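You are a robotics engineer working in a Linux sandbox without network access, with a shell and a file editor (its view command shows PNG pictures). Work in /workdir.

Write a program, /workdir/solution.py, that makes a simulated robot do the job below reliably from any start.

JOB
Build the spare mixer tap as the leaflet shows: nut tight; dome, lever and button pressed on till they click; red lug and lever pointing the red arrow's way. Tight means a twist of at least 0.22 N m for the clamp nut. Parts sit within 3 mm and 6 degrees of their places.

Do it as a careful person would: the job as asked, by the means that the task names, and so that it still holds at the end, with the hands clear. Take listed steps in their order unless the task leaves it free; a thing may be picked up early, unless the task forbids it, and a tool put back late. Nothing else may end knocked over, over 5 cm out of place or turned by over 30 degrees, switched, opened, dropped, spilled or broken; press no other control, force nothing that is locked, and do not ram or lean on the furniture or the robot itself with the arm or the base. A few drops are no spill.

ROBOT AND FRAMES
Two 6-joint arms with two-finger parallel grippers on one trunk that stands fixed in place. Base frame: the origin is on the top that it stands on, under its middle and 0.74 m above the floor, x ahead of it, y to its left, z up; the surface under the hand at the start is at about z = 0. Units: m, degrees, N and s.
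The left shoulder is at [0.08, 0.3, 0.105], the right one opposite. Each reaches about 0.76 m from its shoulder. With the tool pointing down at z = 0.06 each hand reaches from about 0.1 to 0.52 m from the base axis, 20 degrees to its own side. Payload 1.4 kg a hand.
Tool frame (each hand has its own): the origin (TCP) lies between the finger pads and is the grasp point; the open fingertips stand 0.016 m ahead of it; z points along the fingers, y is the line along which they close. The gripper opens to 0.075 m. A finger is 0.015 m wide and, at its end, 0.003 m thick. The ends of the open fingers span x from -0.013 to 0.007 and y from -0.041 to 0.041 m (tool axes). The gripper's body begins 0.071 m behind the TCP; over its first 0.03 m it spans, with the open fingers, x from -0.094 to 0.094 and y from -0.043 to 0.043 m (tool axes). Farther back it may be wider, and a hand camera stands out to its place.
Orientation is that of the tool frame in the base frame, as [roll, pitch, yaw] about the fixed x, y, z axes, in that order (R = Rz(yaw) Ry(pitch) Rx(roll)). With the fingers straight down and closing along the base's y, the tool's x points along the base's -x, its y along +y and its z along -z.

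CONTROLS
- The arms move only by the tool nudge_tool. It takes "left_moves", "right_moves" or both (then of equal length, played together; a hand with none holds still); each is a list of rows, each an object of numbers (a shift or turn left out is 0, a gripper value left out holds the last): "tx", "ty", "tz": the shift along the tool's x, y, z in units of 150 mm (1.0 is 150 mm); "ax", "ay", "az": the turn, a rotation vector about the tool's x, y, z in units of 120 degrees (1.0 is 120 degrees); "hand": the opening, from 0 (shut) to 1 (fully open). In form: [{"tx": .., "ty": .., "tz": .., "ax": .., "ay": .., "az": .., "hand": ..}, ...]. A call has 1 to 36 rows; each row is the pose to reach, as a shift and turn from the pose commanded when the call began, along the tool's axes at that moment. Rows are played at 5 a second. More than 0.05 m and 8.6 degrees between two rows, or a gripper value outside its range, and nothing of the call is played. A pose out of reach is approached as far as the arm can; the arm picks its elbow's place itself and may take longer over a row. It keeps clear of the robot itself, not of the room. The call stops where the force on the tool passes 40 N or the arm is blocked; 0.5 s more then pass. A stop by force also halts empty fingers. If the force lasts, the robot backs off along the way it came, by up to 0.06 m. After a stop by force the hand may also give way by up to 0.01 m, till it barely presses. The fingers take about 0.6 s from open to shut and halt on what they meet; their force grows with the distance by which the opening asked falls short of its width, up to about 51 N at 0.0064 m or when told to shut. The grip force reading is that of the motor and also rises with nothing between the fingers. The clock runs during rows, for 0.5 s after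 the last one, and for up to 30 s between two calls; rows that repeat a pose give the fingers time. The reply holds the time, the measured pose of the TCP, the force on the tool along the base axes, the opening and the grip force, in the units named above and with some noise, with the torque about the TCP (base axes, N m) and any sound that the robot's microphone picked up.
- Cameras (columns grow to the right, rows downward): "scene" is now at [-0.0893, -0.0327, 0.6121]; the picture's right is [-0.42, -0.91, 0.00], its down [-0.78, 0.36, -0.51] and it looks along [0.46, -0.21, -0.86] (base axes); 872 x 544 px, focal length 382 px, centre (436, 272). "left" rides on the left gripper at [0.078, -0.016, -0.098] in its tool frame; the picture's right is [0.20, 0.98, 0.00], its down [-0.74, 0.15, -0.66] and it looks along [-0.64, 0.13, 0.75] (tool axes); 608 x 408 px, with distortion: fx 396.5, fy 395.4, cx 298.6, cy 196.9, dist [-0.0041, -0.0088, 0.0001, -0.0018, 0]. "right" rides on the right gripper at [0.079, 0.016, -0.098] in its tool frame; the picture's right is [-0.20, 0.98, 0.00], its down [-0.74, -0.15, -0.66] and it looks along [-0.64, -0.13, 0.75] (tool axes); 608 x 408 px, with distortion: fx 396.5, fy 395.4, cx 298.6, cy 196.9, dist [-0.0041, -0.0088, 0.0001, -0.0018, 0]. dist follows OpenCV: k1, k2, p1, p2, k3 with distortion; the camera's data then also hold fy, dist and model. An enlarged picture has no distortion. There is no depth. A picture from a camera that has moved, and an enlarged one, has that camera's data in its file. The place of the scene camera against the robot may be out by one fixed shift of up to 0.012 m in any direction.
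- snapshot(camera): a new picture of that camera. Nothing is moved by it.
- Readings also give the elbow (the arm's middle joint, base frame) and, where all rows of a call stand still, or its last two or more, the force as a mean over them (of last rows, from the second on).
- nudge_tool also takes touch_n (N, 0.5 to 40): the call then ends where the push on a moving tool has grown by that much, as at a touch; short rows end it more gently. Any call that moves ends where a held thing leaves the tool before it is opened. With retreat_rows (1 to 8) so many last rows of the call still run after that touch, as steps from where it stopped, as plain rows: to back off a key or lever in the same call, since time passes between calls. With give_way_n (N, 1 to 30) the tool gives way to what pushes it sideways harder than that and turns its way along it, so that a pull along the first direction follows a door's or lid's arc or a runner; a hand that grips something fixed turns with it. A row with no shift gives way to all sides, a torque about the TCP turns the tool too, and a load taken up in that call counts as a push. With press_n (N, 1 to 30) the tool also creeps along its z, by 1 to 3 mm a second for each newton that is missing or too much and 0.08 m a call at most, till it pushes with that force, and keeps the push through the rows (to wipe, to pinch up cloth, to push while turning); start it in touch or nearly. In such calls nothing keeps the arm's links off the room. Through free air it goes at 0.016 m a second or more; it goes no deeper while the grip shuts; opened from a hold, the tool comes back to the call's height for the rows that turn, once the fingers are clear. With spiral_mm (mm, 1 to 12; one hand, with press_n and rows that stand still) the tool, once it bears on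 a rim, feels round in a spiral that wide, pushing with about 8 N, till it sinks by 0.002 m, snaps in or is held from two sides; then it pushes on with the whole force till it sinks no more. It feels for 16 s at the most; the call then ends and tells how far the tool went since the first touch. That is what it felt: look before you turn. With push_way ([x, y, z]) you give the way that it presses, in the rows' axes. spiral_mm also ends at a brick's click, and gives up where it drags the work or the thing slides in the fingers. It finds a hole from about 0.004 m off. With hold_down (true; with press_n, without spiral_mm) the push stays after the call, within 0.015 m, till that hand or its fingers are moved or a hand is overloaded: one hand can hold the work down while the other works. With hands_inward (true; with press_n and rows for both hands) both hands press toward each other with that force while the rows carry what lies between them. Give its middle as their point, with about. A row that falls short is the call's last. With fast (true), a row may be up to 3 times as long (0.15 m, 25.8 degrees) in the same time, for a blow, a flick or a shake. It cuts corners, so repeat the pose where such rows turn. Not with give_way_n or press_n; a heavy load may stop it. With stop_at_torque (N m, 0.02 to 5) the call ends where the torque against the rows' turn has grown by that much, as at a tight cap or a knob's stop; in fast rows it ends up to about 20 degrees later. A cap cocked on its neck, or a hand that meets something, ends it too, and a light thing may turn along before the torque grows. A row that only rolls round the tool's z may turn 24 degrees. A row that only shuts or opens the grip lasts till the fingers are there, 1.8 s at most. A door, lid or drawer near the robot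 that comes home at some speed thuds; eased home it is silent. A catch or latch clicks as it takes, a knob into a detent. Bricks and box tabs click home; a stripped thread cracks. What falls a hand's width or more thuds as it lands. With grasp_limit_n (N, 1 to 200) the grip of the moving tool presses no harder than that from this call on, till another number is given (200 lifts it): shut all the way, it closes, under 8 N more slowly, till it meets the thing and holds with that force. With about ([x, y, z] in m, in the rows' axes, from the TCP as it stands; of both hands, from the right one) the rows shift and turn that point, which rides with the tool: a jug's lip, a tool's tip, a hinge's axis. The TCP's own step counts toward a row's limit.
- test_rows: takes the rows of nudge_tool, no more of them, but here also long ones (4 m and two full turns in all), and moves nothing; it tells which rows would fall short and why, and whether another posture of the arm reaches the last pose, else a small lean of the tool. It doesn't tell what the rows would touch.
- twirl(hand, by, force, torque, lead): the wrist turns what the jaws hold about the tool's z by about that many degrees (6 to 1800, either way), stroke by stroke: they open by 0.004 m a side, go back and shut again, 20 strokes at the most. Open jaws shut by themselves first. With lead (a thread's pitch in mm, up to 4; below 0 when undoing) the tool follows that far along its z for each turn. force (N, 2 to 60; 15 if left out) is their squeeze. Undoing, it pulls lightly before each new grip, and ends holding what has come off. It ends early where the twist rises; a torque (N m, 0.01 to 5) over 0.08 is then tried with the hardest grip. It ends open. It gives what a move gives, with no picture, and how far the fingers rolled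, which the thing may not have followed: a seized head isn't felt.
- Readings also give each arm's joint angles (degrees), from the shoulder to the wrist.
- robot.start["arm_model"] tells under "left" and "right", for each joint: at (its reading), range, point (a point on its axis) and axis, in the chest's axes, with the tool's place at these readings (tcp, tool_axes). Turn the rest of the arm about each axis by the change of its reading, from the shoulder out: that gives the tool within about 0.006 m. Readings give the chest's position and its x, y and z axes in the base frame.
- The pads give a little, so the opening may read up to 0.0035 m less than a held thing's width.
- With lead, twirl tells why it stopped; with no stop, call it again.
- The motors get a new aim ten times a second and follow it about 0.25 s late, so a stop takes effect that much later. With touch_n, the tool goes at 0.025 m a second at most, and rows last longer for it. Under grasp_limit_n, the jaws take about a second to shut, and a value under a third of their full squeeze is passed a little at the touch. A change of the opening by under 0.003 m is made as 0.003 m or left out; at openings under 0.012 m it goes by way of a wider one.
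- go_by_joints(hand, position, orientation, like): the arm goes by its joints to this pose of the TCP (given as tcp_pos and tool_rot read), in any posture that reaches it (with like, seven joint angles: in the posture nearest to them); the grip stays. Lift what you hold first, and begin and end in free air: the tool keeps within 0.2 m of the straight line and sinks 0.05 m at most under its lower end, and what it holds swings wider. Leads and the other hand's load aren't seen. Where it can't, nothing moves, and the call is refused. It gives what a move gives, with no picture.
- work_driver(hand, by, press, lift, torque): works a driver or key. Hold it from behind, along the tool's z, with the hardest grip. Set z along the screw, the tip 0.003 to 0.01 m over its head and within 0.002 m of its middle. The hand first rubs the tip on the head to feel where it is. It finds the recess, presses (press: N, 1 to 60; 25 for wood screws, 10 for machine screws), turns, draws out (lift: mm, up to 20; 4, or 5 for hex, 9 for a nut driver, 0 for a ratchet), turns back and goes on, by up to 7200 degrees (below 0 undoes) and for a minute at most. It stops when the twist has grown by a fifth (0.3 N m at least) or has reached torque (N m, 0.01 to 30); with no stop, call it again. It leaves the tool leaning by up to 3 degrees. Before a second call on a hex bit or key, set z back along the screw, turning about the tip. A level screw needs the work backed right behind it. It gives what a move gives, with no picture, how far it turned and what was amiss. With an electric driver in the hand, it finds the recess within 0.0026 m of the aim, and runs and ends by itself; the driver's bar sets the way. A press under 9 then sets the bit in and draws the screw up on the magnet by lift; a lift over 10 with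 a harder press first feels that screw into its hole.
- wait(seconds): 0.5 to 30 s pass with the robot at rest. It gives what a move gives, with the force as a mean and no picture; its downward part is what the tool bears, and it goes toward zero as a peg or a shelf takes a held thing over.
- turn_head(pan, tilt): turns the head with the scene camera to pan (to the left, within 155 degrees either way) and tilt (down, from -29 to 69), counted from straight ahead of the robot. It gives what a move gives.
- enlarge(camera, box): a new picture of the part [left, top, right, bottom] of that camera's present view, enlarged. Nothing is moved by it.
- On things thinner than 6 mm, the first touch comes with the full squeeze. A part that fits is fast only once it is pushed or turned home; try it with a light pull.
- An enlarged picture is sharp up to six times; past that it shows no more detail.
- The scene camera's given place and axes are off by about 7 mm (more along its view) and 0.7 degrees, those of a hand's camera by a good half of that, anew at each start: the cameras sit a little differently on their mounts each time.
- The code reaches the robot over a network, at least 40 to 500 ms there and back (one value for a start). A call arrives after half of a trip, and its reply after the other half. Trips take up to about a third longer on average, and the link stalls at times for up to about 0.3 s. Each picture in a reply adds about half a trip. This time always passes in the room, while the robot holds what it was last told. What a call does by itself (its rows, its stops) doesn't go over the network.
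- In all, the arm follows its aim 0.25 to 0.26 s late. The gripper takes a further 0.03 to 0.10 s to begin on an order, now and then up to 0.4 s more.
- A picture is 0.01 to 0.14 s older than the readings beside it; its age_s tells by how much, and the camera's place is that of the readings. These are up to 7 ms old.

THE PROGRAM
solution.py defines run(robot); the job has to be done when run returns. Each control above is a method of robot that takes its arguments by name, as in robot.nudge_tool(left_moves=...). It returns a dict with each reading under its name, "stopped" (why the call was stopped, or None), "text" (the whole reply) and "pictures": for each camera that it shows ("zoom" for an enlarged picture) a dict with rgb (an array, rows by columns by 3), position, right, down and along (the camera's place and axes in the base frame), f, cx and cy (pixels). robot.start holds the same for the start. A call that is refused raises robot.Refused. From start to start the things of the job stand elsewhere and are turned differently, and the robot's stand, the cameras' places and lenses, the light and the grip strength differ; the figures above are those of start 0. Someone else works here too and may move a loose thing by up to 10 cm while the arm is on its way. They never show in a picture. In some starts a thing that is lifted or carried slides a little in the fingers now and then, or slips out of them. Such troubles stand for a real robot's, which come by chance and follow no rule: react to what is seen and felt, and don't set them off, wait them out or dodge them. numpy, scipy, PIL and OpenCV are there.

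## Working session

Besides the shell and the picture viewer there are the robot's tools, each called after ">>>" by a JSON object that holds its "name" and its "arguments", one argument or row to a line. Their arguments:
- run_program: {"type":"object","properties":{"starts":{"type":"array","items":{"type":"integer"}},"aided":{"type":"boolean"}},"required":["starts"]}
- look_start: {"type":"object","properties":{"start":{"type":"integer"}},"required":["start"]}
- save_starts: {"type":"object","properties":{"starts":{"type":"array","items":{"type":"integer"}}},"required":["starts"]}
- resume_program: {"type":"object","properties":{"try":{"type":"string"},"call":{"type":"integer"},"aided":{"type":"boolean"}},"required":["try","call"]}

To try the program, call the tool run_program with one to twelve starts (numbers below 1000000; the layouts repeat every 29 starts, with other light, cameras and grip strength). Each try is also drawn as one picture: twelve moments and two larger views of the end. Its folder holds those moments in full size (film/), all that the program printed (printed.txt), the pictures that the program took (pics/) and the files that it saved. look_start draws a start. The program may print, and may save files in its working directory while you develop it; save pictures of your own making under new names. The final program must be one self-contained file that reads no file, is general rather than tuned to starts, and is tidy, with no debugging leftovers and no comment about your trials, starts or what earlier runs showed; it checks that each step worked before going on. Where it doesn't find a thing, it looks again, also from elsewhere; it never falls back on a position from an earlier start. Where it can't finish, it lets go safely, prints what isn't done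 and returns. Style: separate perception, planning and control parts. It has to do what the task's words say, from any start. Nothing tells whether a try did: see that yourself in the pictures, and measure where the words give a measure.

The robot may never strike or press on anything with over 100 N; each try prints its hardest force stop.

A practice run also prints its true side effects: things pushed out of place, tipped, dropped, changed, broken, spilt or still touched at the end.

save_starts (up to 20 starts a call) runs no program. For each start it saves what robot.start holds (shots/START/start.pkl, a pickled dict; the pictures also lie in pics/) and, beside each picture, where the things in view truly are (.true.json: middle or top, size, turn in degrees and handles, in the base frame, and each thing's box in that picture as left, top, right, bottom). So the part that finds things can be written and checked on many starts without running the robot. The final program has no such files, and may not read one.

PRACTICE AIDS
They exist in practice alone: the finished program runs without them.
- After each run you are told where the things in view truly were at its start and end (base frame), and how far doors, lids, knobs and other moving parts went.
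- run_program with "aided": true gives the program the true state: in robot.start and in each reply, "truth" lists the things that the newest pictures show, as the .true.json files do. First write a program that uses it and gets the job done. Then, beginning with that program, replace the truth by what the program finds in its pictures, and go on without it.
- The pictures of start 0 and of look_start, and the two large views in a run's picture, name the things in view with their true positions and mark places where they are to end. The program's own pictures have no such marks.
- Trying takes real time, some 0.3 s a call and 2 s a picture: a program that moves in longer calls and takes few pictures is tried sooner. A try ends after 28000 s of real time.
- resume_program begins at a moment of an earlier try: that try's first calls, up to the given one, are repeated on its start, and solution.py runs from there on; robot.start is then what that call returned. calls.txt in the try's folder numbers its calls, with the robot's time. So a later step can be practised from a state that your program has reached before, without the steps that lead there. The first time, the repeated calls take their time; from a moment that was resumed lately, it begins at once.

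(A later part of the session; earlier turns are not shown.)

View /tmp/w.png

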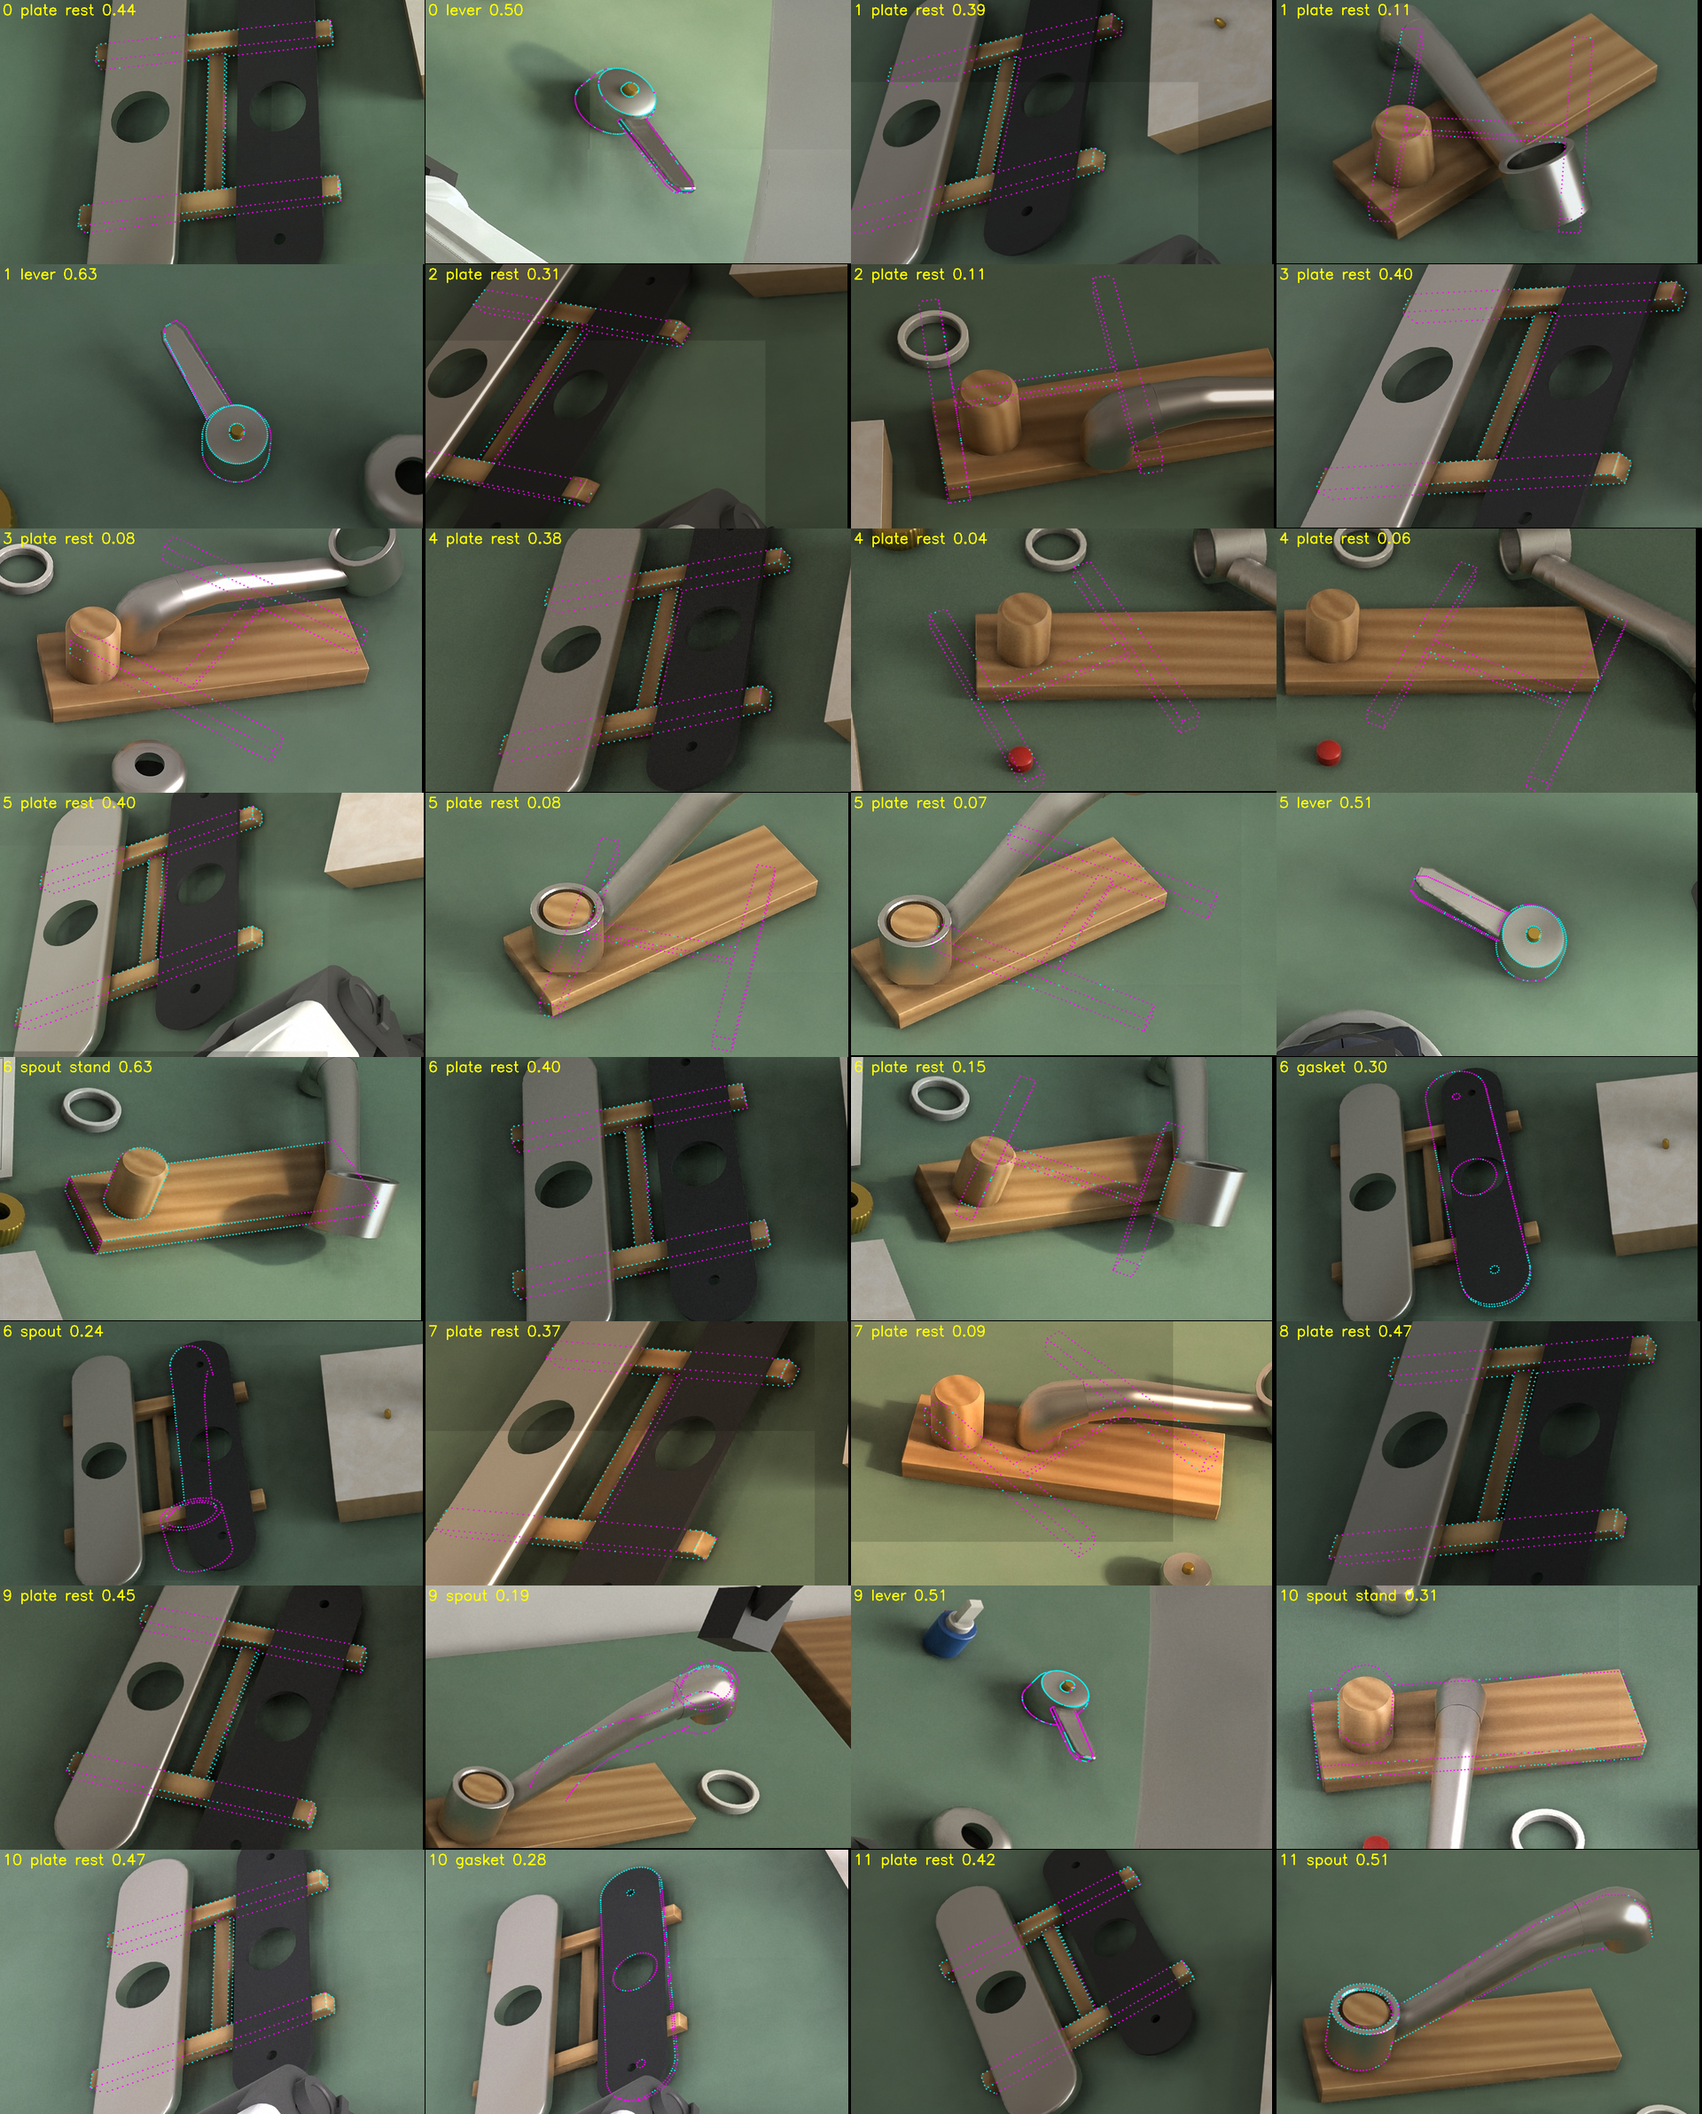

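```bash
cd /workdir; ls; wc -l src/*.py dev/*.py; cat src/a_geometry.py src/b_shapes.py
```

```text
build.py
dev
pics
runs
shots
solution.py
src
start0
   197 src/a_geometry.py
   176 src/b_shapes.py
   185 src/c_vision.py
   171 src/d_kinematics.py
   256 src/e_finding.py
   113 src/e_locating.py
   539 src/f_planning.py
   224 src/g_control.py
   329 src/h_skills.py
    40 src/i_survey.py
   172 src/j_job.py
    18 dev/board1.py
    25 dev/board2.py
    31 dev/brdz.py
    19 dev/brdz2.py
    24 dev/brdz3.py
    34 dev/col1.py
     0 dev/common.py
    42 dev/ctl0.py
    33 dev/det1.py
     4 dev/ed.py
    35 dev/errm.py
    34 dev/exp1.py
    19 dev/exp2.py
    42 dev/exp3.py
    35 dev/exp4.py
    44 dev/exp5.py
    23 dev/exp6.py
    34 dev/exp7.py
    20 dev/fake.py
    34 dev/fing.py
    26 dev/fing2.py
    38 dev/fing3.py
   157 dev/hooks.py
    20 dev/k0.py
    56 dev/kin.py
   141 dev/lib.py
    17 dev/mkcal.py
    27 dev/mkset.py
    14 dev/mont.py
    17 dev/p.py
    39 dev/plan1.py
   298 dev/pre.py
    13 dev/q.py
    25 dev/selfc.py
    14 dev/selfc2.py
    31 dev/shp1.py
    40 dev/shp2.py
    34 dev/shp3.py
    17 dev/shp4.py
    15 dev/shp5.py
     6 dev/t.py
    24 dev/v.py
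    18 dev/why.py
  4039 total
import functools
import math

import cv2
import numpy as np
from scipy.optimize import least_squares
from scipy.sparse.csgraph import dijkstra
from scipy.spatial import ConvexHull
from scipy.spatial.transform import Rotation

# ======================================================================================
# GEOMETRY: poses are 4x4 matrices, lengths are metres, angles are radians
# ======================================================================================

MM = 0.001
DEG = math.pi / 180
UP = np.array([0.0, 0.0, 1.0])


def pose(position=(0, 0, 0), rotation=None):
    T = np.eye(4)
    T[:3, 3] = position
    if rotation is not None:
        T[:3, :3] = rotation
    return T


def shift(x=0.0, y=0.0, z=0.0):
    return pose((x, y, z))


def turn_x(a):
    c, s = math.cos(a), math.sin(a)
    return np.array([[1, 0, 0, 0], [0, c, -s, 0], [0, s, c, 0], [0, 0, 0, 1.0]])


def turn_y(a):
    c, s = math.cos(a), math.sin(a)
    return np.array([[c, 0, s, 0], [0, 1, 0, 0], [-s, 0, c, 0], [0, 0, 0, 1.0]])


def turn_z(a):
    c, s = math.cos(a), math.sin(a)
    return np.array([[c, -s, 0, 0], [s, c, 0, 0], [0, 0, 1, 0], [0, 0, 0, 1.0]])


def twist(x):
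    """Pose from six numbers: a shift and a rotation vector."""
    return pose(x[:3], cv2.Rodrigues(np.array(x[3:6], float))[0])


def untwist(T):
    return np.r_[T[:3, 3], Rotation.from_matrix(T[:3, :3]).as_rotvec()]


def inv(T):
    return pose(-T[:3, :3].T @ T[:3, 3], T[:3, :3].T)


def apply(T, points):
    return np.asarray(points) @ T[:3, :3].T + T[:3, 3]


def carried(T, points):
    """The points (n x 3) under each pose of a stack."""
    return points @ np.swapaxes(T[..., :3, :3], -1, -2) + T[..., None, :3, 3]


def moved(T, x):
    """T shifted and turned about its own origin, along the axes of its parent frame."""
    D = twist(x)
    return pose(T[:3, 3] + D[:3, 3], D[:3, :3] @ T[:3, :3])


def offset(A, B):
    """The six numbers with which moved() takes A to B."""
    return np.r_[B[:3, 3] - A[:3, 3], Rotation.from_matrix(B[:3, :3] @ A[:3, :3].T).as_rotvec()]


def raised(T, height):
    return shift(z=height) @ T


def unit(v):
    return v / (np.linalg.norm(v, axis=-1, keepdims=True) + 1e-12)


def norm(v):
    return float(np.linalg.norm(v))


def wrap(a):
    return (a + math.pi) % (2 * math.pi) - math.pi


def yaw_of(T):
    return math.atan2(T[1, 0] - T[0, 1], T[0, 0] + T[1, 1])


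def tilt_of(T):
    return math.acos(min(1.0, max(-1.0, T[2, 2])))


class Mesh:
    """Closed or open triangle surface that knows which of its edges show in a picture."""

    def __init__(self, vertices, faces, lines=(), crease=50 * DEG):
        self.vertices, self.faces = np.array(vertices, float), np.array(faces, int).reshape(-1, 3)
        a, b, c = self.vertices[self.faces].transpose(1, 0, 2)
        self.normals = unit(np.cross(b - a, c - a))
        owners = {}
        for k, face in enumerate(self.faces.tolist()):
            for i in range(3):
                owners.setdefault(tuple(sorted((face[i], face[i - 1]))), []).append(k)
        self.edges = np.array(list(owners), int).reshape(-1, 2)
        self.sides = np.array([(o[0], o[-1]) for o in owners.values()], int).reshape(-1, 2)
        bend = (self.normals[self.sides[:, 0]] * self.normals[self.sides[:, 1]]).sum(1)
        drawn = {tuple(sorted(line)) for line in lines}
        self.sharp = (bend < math.cos(crease)) | np.array([e in drawn for e in owners])

    def __add__(self, other):
        both = object.__new__(Mesh)
        count = len(self.vertices)
        both.vertices = np.vstack([self.vertices, other.vertices])
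        both.faces = np.vstack([self.faces, other.faces + count])
        both.normals = np.vstack([self.normals, other.normals])
        both.edges = np.vstack([self.edges, other.edges + count])
        both.sides = np.vstack([self.sides, other.sides + len(self.faces)])
        both.sharp = np.r_[self.sharp, other.sharp]
        return both

    def at(self, T):
        placed = object.__new__(Mesh)
        placed.__dict__.update(self.__dict__, vertices=apply(T, self.vertices), normals=self.normals @ T[:3, :3].T)
        return placed

    def facing(self, eye):
        return ((eye - self.vertices[self.faces[:, 0]]) * self.normals).sum(1) > 0

    def outline(self, eye):
        """Vertex pairs of the creases and contours that face the eye."""
        front = self.facing(eye)[self.sides]
        return self.edges[(front[:, 0] != front[:, 1]) | (self.sharp & front.any(1))]

    def hides(self, eye, points, gap=0.8 * MM):
        """Which of the points lie behind this surface, seen from the eye."""
        a, b, c = (self.vertices[self.faces[self.facing(eye)]] - eye).transpose(1, 0, 2)
        rays = points - eye
        volume = (a * np.cross(b, c)).sum(1)
        u, v, w = (rays.astype(np.float32) @ (np.cross(p, q) / volume[:, None]).T.astype(np.float32)
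                   for p, q in ((b, c), (c, a), (a, b)))
        beyond = 1 + gap / np.linalg.norm(rays, axis=1, keepdims=True)
        return ((u > 1e-5) & (v > 1e-5) & (w > 1e-5) & (u + v + w > beyond)).any(1)


def loft(loops, drawn=(), caps=True, crease=50 * DEG):
    """Skin over loops of equal length, each anticlockwise seen from the next; drawn loops always show."""
    count = len(loops[0])
    faces = []
    for base in range(0, count * (len(loops) - 1), count):
        for i in range(count):
            j = (i + 1) % count
            faces += [(base + i, base + j, base + count + j), (base + i, base + count + j, base + count + i)]
    if caps:
        last = count * (len(loops) - 1)
        for i in range(1, count - 1):
            faces += [(0, i + 1, i), (last, last + i, last + i + 1)]
    lines = [(k * count + i, k * count + (i + 1) % count) for k in drawn for i in range(count)]
    return Mesh(np.vstack(loops), faces, lines, crease)


def lathe(profile, drawn=(), caps=True, sides=40, crease=50 * DEG):
    """Turned body from (radius, height) pairs in millimetres, outside upward and inside downward."""
    a = np.arange(sides) * 2 * math.pi / sides
    grow = MM * (1 + (math.pi / sides) ** 2 / 3)
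    return loft([np.c_[r * grow * np.cos(a), r * grow * np.sin(a), np.full(sides, z * MM)] for r, z in profile],
                drawn, caps, crease)


def prism(outline, low, high):
    """Upright prism over a convex anticlockwise outline, in millimetres."""
    return loft([np.c_[outline, np.full(len(outline), z)] * MM for z in (low, high)])


def box(x0, x1, y0, y1, z0, z1):
    return prism([(x0, y0), (x1, y0), (x1, y1), (x0, y1)], z0, z1)


def hull(points, crease=25 * DEG):
    """Convex body round points in millimetres."""
    points = np.array(points, float) * MM
    body = ConvexHull(points)
    faces = body.simplices.copy()
    a, b, c = points[faces].transpose(1, 0, 2)
    flipped = (np.cross(b - a, c - a) * body.equations[:, :3]).sum(1) < 0
    faces[flipped] = faces[flipped, ::-1]
    return Mesh(points, faces, crease=crease)


# ======================================================================================
# SHAPES of the parts, the fixtures and the fingers, in millimetres
# A part's frame has its origin under its axis and x toward its lug, handle or nozzle.
# ======================================================================================

def block(x0, x1, y0, y1, z0, z1, rounding=0.0):
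    """Solid for collision tests: (pose, half sizes, radius of the upright corners)."""
    low, high = np.array([x0, y0, z0]) * MM, np.array([x1, y1, z1]) * MM
    return pose((low + high) / 2), (high - low) / 2, rounding * MM


def disc(radius, z0, z1, x=0.0, y=0.0):
    return block(x - radius, x + radius, y - radius, y + radius, z0, z1, radius)


def rod(a, b, radius):
    """Round solid between two (x, z) points."""
    (x0, z0), (x1, z1) = a, b
    T = shift((x0 + x1) / 2 * MM, 0, (z0 + z1) / 2 * MM) @ turn_y(math.atan2(x1 - x0, z1 - z0))
    return T, np.array([radius, radius, math.hypot(x1 - x0, z1 - z0) / 2 + 1]) * MM, radius * MM


def placed(solids, T):
    return [(T @ where, half, rounding) for where, half, rounding in solids]


def stadium(half_width, half_length):
    a = np.linspace(0, math.pi, 17)
    end = np.c_[half_width * np.cos(a), half_length - half_width + half_width * np.sin(a)]
    return np.vstack([end, -end])


def slab(levels):
    """Plate with round ends, from (half width, half length, height) levels."""
    return loft([np.c_[stadium(w, n), np.full(34, z)] * MM for w, n, z in levels], crease=60 * DEG)


def hole(radius, top, y=0.0):
    """Rim of a hole in a flat face."""
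    return lathe([(radius + 0.3, top + 0.05), (radius, top + 0.05)], drawn=(1,), caps=False).at(shift(y=y * MM))


def pipe(path, hub, sides=20):
    """Bent pipe along (x, z, radius) stations that grows out of an upright hub of that radius."""
    path = np.array(path, float)
    runs = unit(np.diff(path[:, :2], axis=0))
    tangents = unit(np.vstack([runs[:1], runs[1:] + runs[:-1], runs[-1:]]))
    a = np.arange(sides) * 2 * math.pi / sides
    loops = [np.c_[x - tz * r * np.sin(a), r * np.cos(a), z + tx * r * np.sin(a)]
             for (x, z, r), (tx, tz) in zip(path, tangents)]
    loops[0] += np.outer(np.sqrt(hub ** 2 - loops[0][:, 1] ** 2) - loops[0][:, 0], (1, 0, runs[0, 1] / runs[0, 0]))
    return loft([loop * MM for loop in loops], caps=False, crease=70 * DEG)


class Shape:
    """What a thing looks like (mesh) and what it is in the way of (solids)."""

    def __init__(self, name, mesh, solids, weight=0.0, balance=(0, 0, 0)):
        self.name, self.mesh, self.solids = name, mesh, solids
        self.weight, self.balance = weight, np.array(balance) * MM
        self.top = float(mesh.vertices[:, 2].max())
        self.middle = (mesh.vertices.min(0) + mesh.vertices.max(0)) / 2
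        self.radius = float(np.linalg.norm(mesh.vertices - self.middle, axis=1).max())
        self.skin = np.vstack([skin_of(solid) for solid in solids])


def skin_of(solid):
    """Points spread over the rims of a solid."""
    T, half, rounding = solid
    a = np.arange(8) * math.pi / 4 + math.pi / 8
    way = np.c_[np.cos(a), np.sin(a)]
    corners = np.sign(way) * (half[:2] - rounding) + way * rounding
    rim = np.vstack([np.linspace(p, q, max(1, int(norm(p - q) / 0.025)), endpoint=False)
                     for p, q in zip(corners, np.roll(corners, 1, axis=0))])
    heights = np.linspace(-half[2], half[2], 2 + int(half[2] / 0.02))
    return apply(T, np.vstack([np.c_[rim, np.full(len(rim), z)] for z in heights]))


DECK = 40.9
POST_TOP = 127.0
PIN_Y = 95.75
SPOUT_PATH = [(24, 20.9, 11.2), (62, 51.0, 11.8), (100, 83.5, 13.1), (120, 97.6, 13.6), (140, 106.5, 15.6),
              (156, 111.8, 17.4), (164.5, 111.0, 17.8), (170.7, 105.6, 17.3), (177.9, 92.5, 16.6)]


def board_mesh():
    mesh = box(-80, 80, -150, 150, 4.3, DECK) + lathe(
        [(18.75, DECK), (18.75, 68.2), (18.75, 70.7), (18.75, 97.3), (18.75, 99.7), (18.75, 112.3), (17.8, 113.3),
         (17.8, 124.2), (16.5, POST_TOP), (14.9, POST_TOP), (14.3, 126.2), (14.3, 102)],
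        drawn=(1, 2, 3, 4, 10), crease=80 * DEG)
    for side in (-1, 1):
        mesh += box(13.8, 17.6, *sorted((side * 3.6, side * 6.0)), 113.1, 127.2)
        mesh += lathe([(2.77, DECK), (2.77, DECK + 6.7), (1.2, DECK + 10.7)], sides=12).at(shift(y=side * PIN_Y * MM))
    arrow = np.array([(53.5, -11, DECK + 0.1), (73.5, 0, DECK + 0.1), (53.5, 11, DECK + 0.1)]) * MM
    return mesh + Mesh(arrow, [(0, 1, 2)], [(0, 1), (1, 2), (0, 2)])


def lever_mesh():
    hub = lathe([(18.05, 0), (18.05, 17.2), (16.07, 21.4), (3.8, 22.2), (3.8, 26.4), (3.0, 27.4)],
                drawn=(2,), crease=70 * DEG)
    stations = [(16, 7.66, 14.2, 17.2), (62.8, 6.4, 28.1, 31), (68, 3.7, 28.9, 33)]
    return hub + loft([np.array([(x, -y, a), (x, y, a), (x, y, b), (x, -y, b)]) * MM for x, y, a, b in stations])


LEAFLET_FACE = shift(-91 * MM, 0, 5 * MM) @ turn_y(30 * DEG)


def leaflet_mesh():
    """The leaning sheet with its printed frame, on its foot."""
    def frame(x, y, low, high):
        return Mesh(np.array([(x, y, low), (x, -y, low), (x, -y, high), (x, y, high)]) * MM,
                    [(0, 1, 2), (0, 2, 3)], [(0, 1), (1, 2), (2, 3), (0, 3)])

    return (frame(0, 210, 0, 297) + frame(-0.1, 201.5, 7, 267)).at(LEAFLET_FACE) + box(-96, 96, -210, 210, 0, 4)


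BOARD = Shape("board", board_mesh(),
              [block(-80, 80, -150, 150, 0, DECK), disc(18.75, DECK, POST_TOP),
               disc(3, DECK, DECK + 11, y=PIN_Y), disc(3, DECK, DECK + 11, y=-PIN_Y)])
LEAFLET = Shape("leaflet", leaflet_mesh(),
                placed([block(-6, 30, -213, 213, -8, 300)], LEAFLET_FACE) + [block(-20, 98, -213, 213, 0, 150)])
STAND = Shape("spout stand", box(-36, 194, -36, 36, 0, 14) + lathe([(18.8, 14), (18.8, 52), (15.5, 56.5)], crease=80 * DEG),
              [block(-36, 194, -36, 36, 0, 14), disc(18.8, 14, 57)])
REST = Shape("plate rest", box(-85, 85, 55, 69, 0, 13.5) + box(-85, 85, -69, -55, 0, 13.5) + box(-6, 6, -55, 55, 0, 5),
             [block(-85, 85, 55, 70, 0, 14), block(-85, 85, -70, -55, 0, 14), block(-6, 6, -55, 55, 0, 6)])
GASKET = Shape("gasket",
               slab([(28, 127, 0), (28, 127, 4)]) + hole(19.4, 4) + hole(3.5, 4, y=PIN_Y) + hole(3.5, 4, y=-PIN_Y),
               [block(-28, 28, -127, 127, 0, 4, 28)], weight=0.4)
PLATE = Shape("deck plate", slab([(27.5, 126, 0), (27.5, 126, 7.5), (26.6, 125.1, 10), (24.5, 123, 11)]) + hole(19.4, 11),
              [block(-27.5, 27.5, -126, 126, 0, 11, 27.5)], weight=1.5)
RING = Shape("bearing ring",
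             lathe([(19, 7.2), (19, 0.9), (19.8, 0), (23.5, 0), (24, 0.6), (24, 7.5), (23.5, 8), (19.8, 8), (19, 7.2)],
                   drawn=(0, 5, 6, 7), caps=False, crease=60 * DEG),
             [disc(24, 0, 8)])
SPOUT = Shape("spout",
              lathe([(19.25, 39.9), (19.25, 1.1), (24.7, 1.1), (24.7, 41), (20.4, 41), (19.25, 39.9)],
                    drawn=(0, 4), caps=False, crease=80 * DEG) + pipe(SPOUT_PATH, 24.7),
              [disc(24.7, 0, 41)] + [rod(a[:2], b[:2], (a[2] + b[2]) / 2) for a, b in zip(SPOUT_PATH, SPOUT_PATH[1:])],
              weight=3.5, balance=(100, 0, 75))
CARTRIDGE = Shape("cartridge",
                  lathe([(14, 0), (14, 25.6), (13.2, 26.4), (9.1, 26.4), (9.1, 31), (8.3, 31.8)],
                        drawn=(1,), crease=80 * DEG)
                  + box(-3.5, 3.5, -5.1, 5.1, 31.8, 51.5) + box(13, 17.3, -2.9, 2.9, 9, 21),
                  [disc(14, 0, 26.4), disc(9.1, 26.4, 31.8), block(-3.5, 3.5, -5.1, 5.1, 31.8, 51.5),
                   block(13, 17.3, -2.9, 2.9, 9, 21)], weight=0.3)
NUT = Shape("clamp nut", lathe([(21.4, 0), (21.4, 16.6), (20.3, 17.7), (9.6, 17.7), (9.6, 13.7)],
                               drawn=(2, 3, 4), crease=80 * DEG), [disc(21.5, 0, 18)], weight=0.4)
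DOME = Shape("dome", lathe([(25, 0), (25, 16), (24.2, 21.5), (21.2, 24.2), (17, 25.7), (9.7, 25.7), (9.7, 20.9)],
                           crease=80 * DEG), [disc(25, 0, 26)], weight=0.6)
LEVER = Shape("lever", lever_mesh(), [disc(18, 0, 22), disc(3.8, 22, 27.4), rod((16, 15.7), (68, 31), 7)],
              weight=0.6)
BUTTON = Shape("button", lathe([(8.5, 0), (8.5, 8.2), (5, 9.9), (0.3, 10.5)], drawn=(1,), crease=80 * DEG),
               [disc(8.5, 0, 10.5)])

# Sections of a finger: z, back edge x, inner face y at the back and at the front, outer face y at the front.
FINGER_SECTIONS = [(-62.8, -95.4, 4.7, 3.8, 21.4), (-50, -93.2, 3.5, 3.1, 21.5), (-40, -57.1, 2.5, 2.5, 17.5),
                   (-28, -43.3, 1.2, 1.7, 12.6), (-16, -30.7, 0, 1, 7.55), (-6, -24, 0, 1, 5.07),
                   (4, -17.1, 0, 1, 3.56), (16.4, -5.1, 0, 0.7, 1.3)]
FINGER_FRONT = 6.5
FINGERTIP = np.array([1.0, 0.0, 16.3]) * MM
FULL_OPENING = 75 * MM


def finger_mesh(side):
    loops = [np.array([(back, y_back, z), (FINGER_FRONT, y_front, z), (FINGER_FRONT, outer, z),
                       (back, min(outer, y_back + 10), z)]) for z, back, y_back, y_front, outer in FINGER_SECTIONS]
    return loft([(loop * (1, side, 1))[::side] * MM for loop in loops])


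FINGERS = {side: finger_mesh(side) for side in (1, -1)}


def fingers_at(opening):
    return FINGERS[1].at(shift(y=opening / 2)) + FINGERS[-1].at(shift(y=-opening / 2))
```

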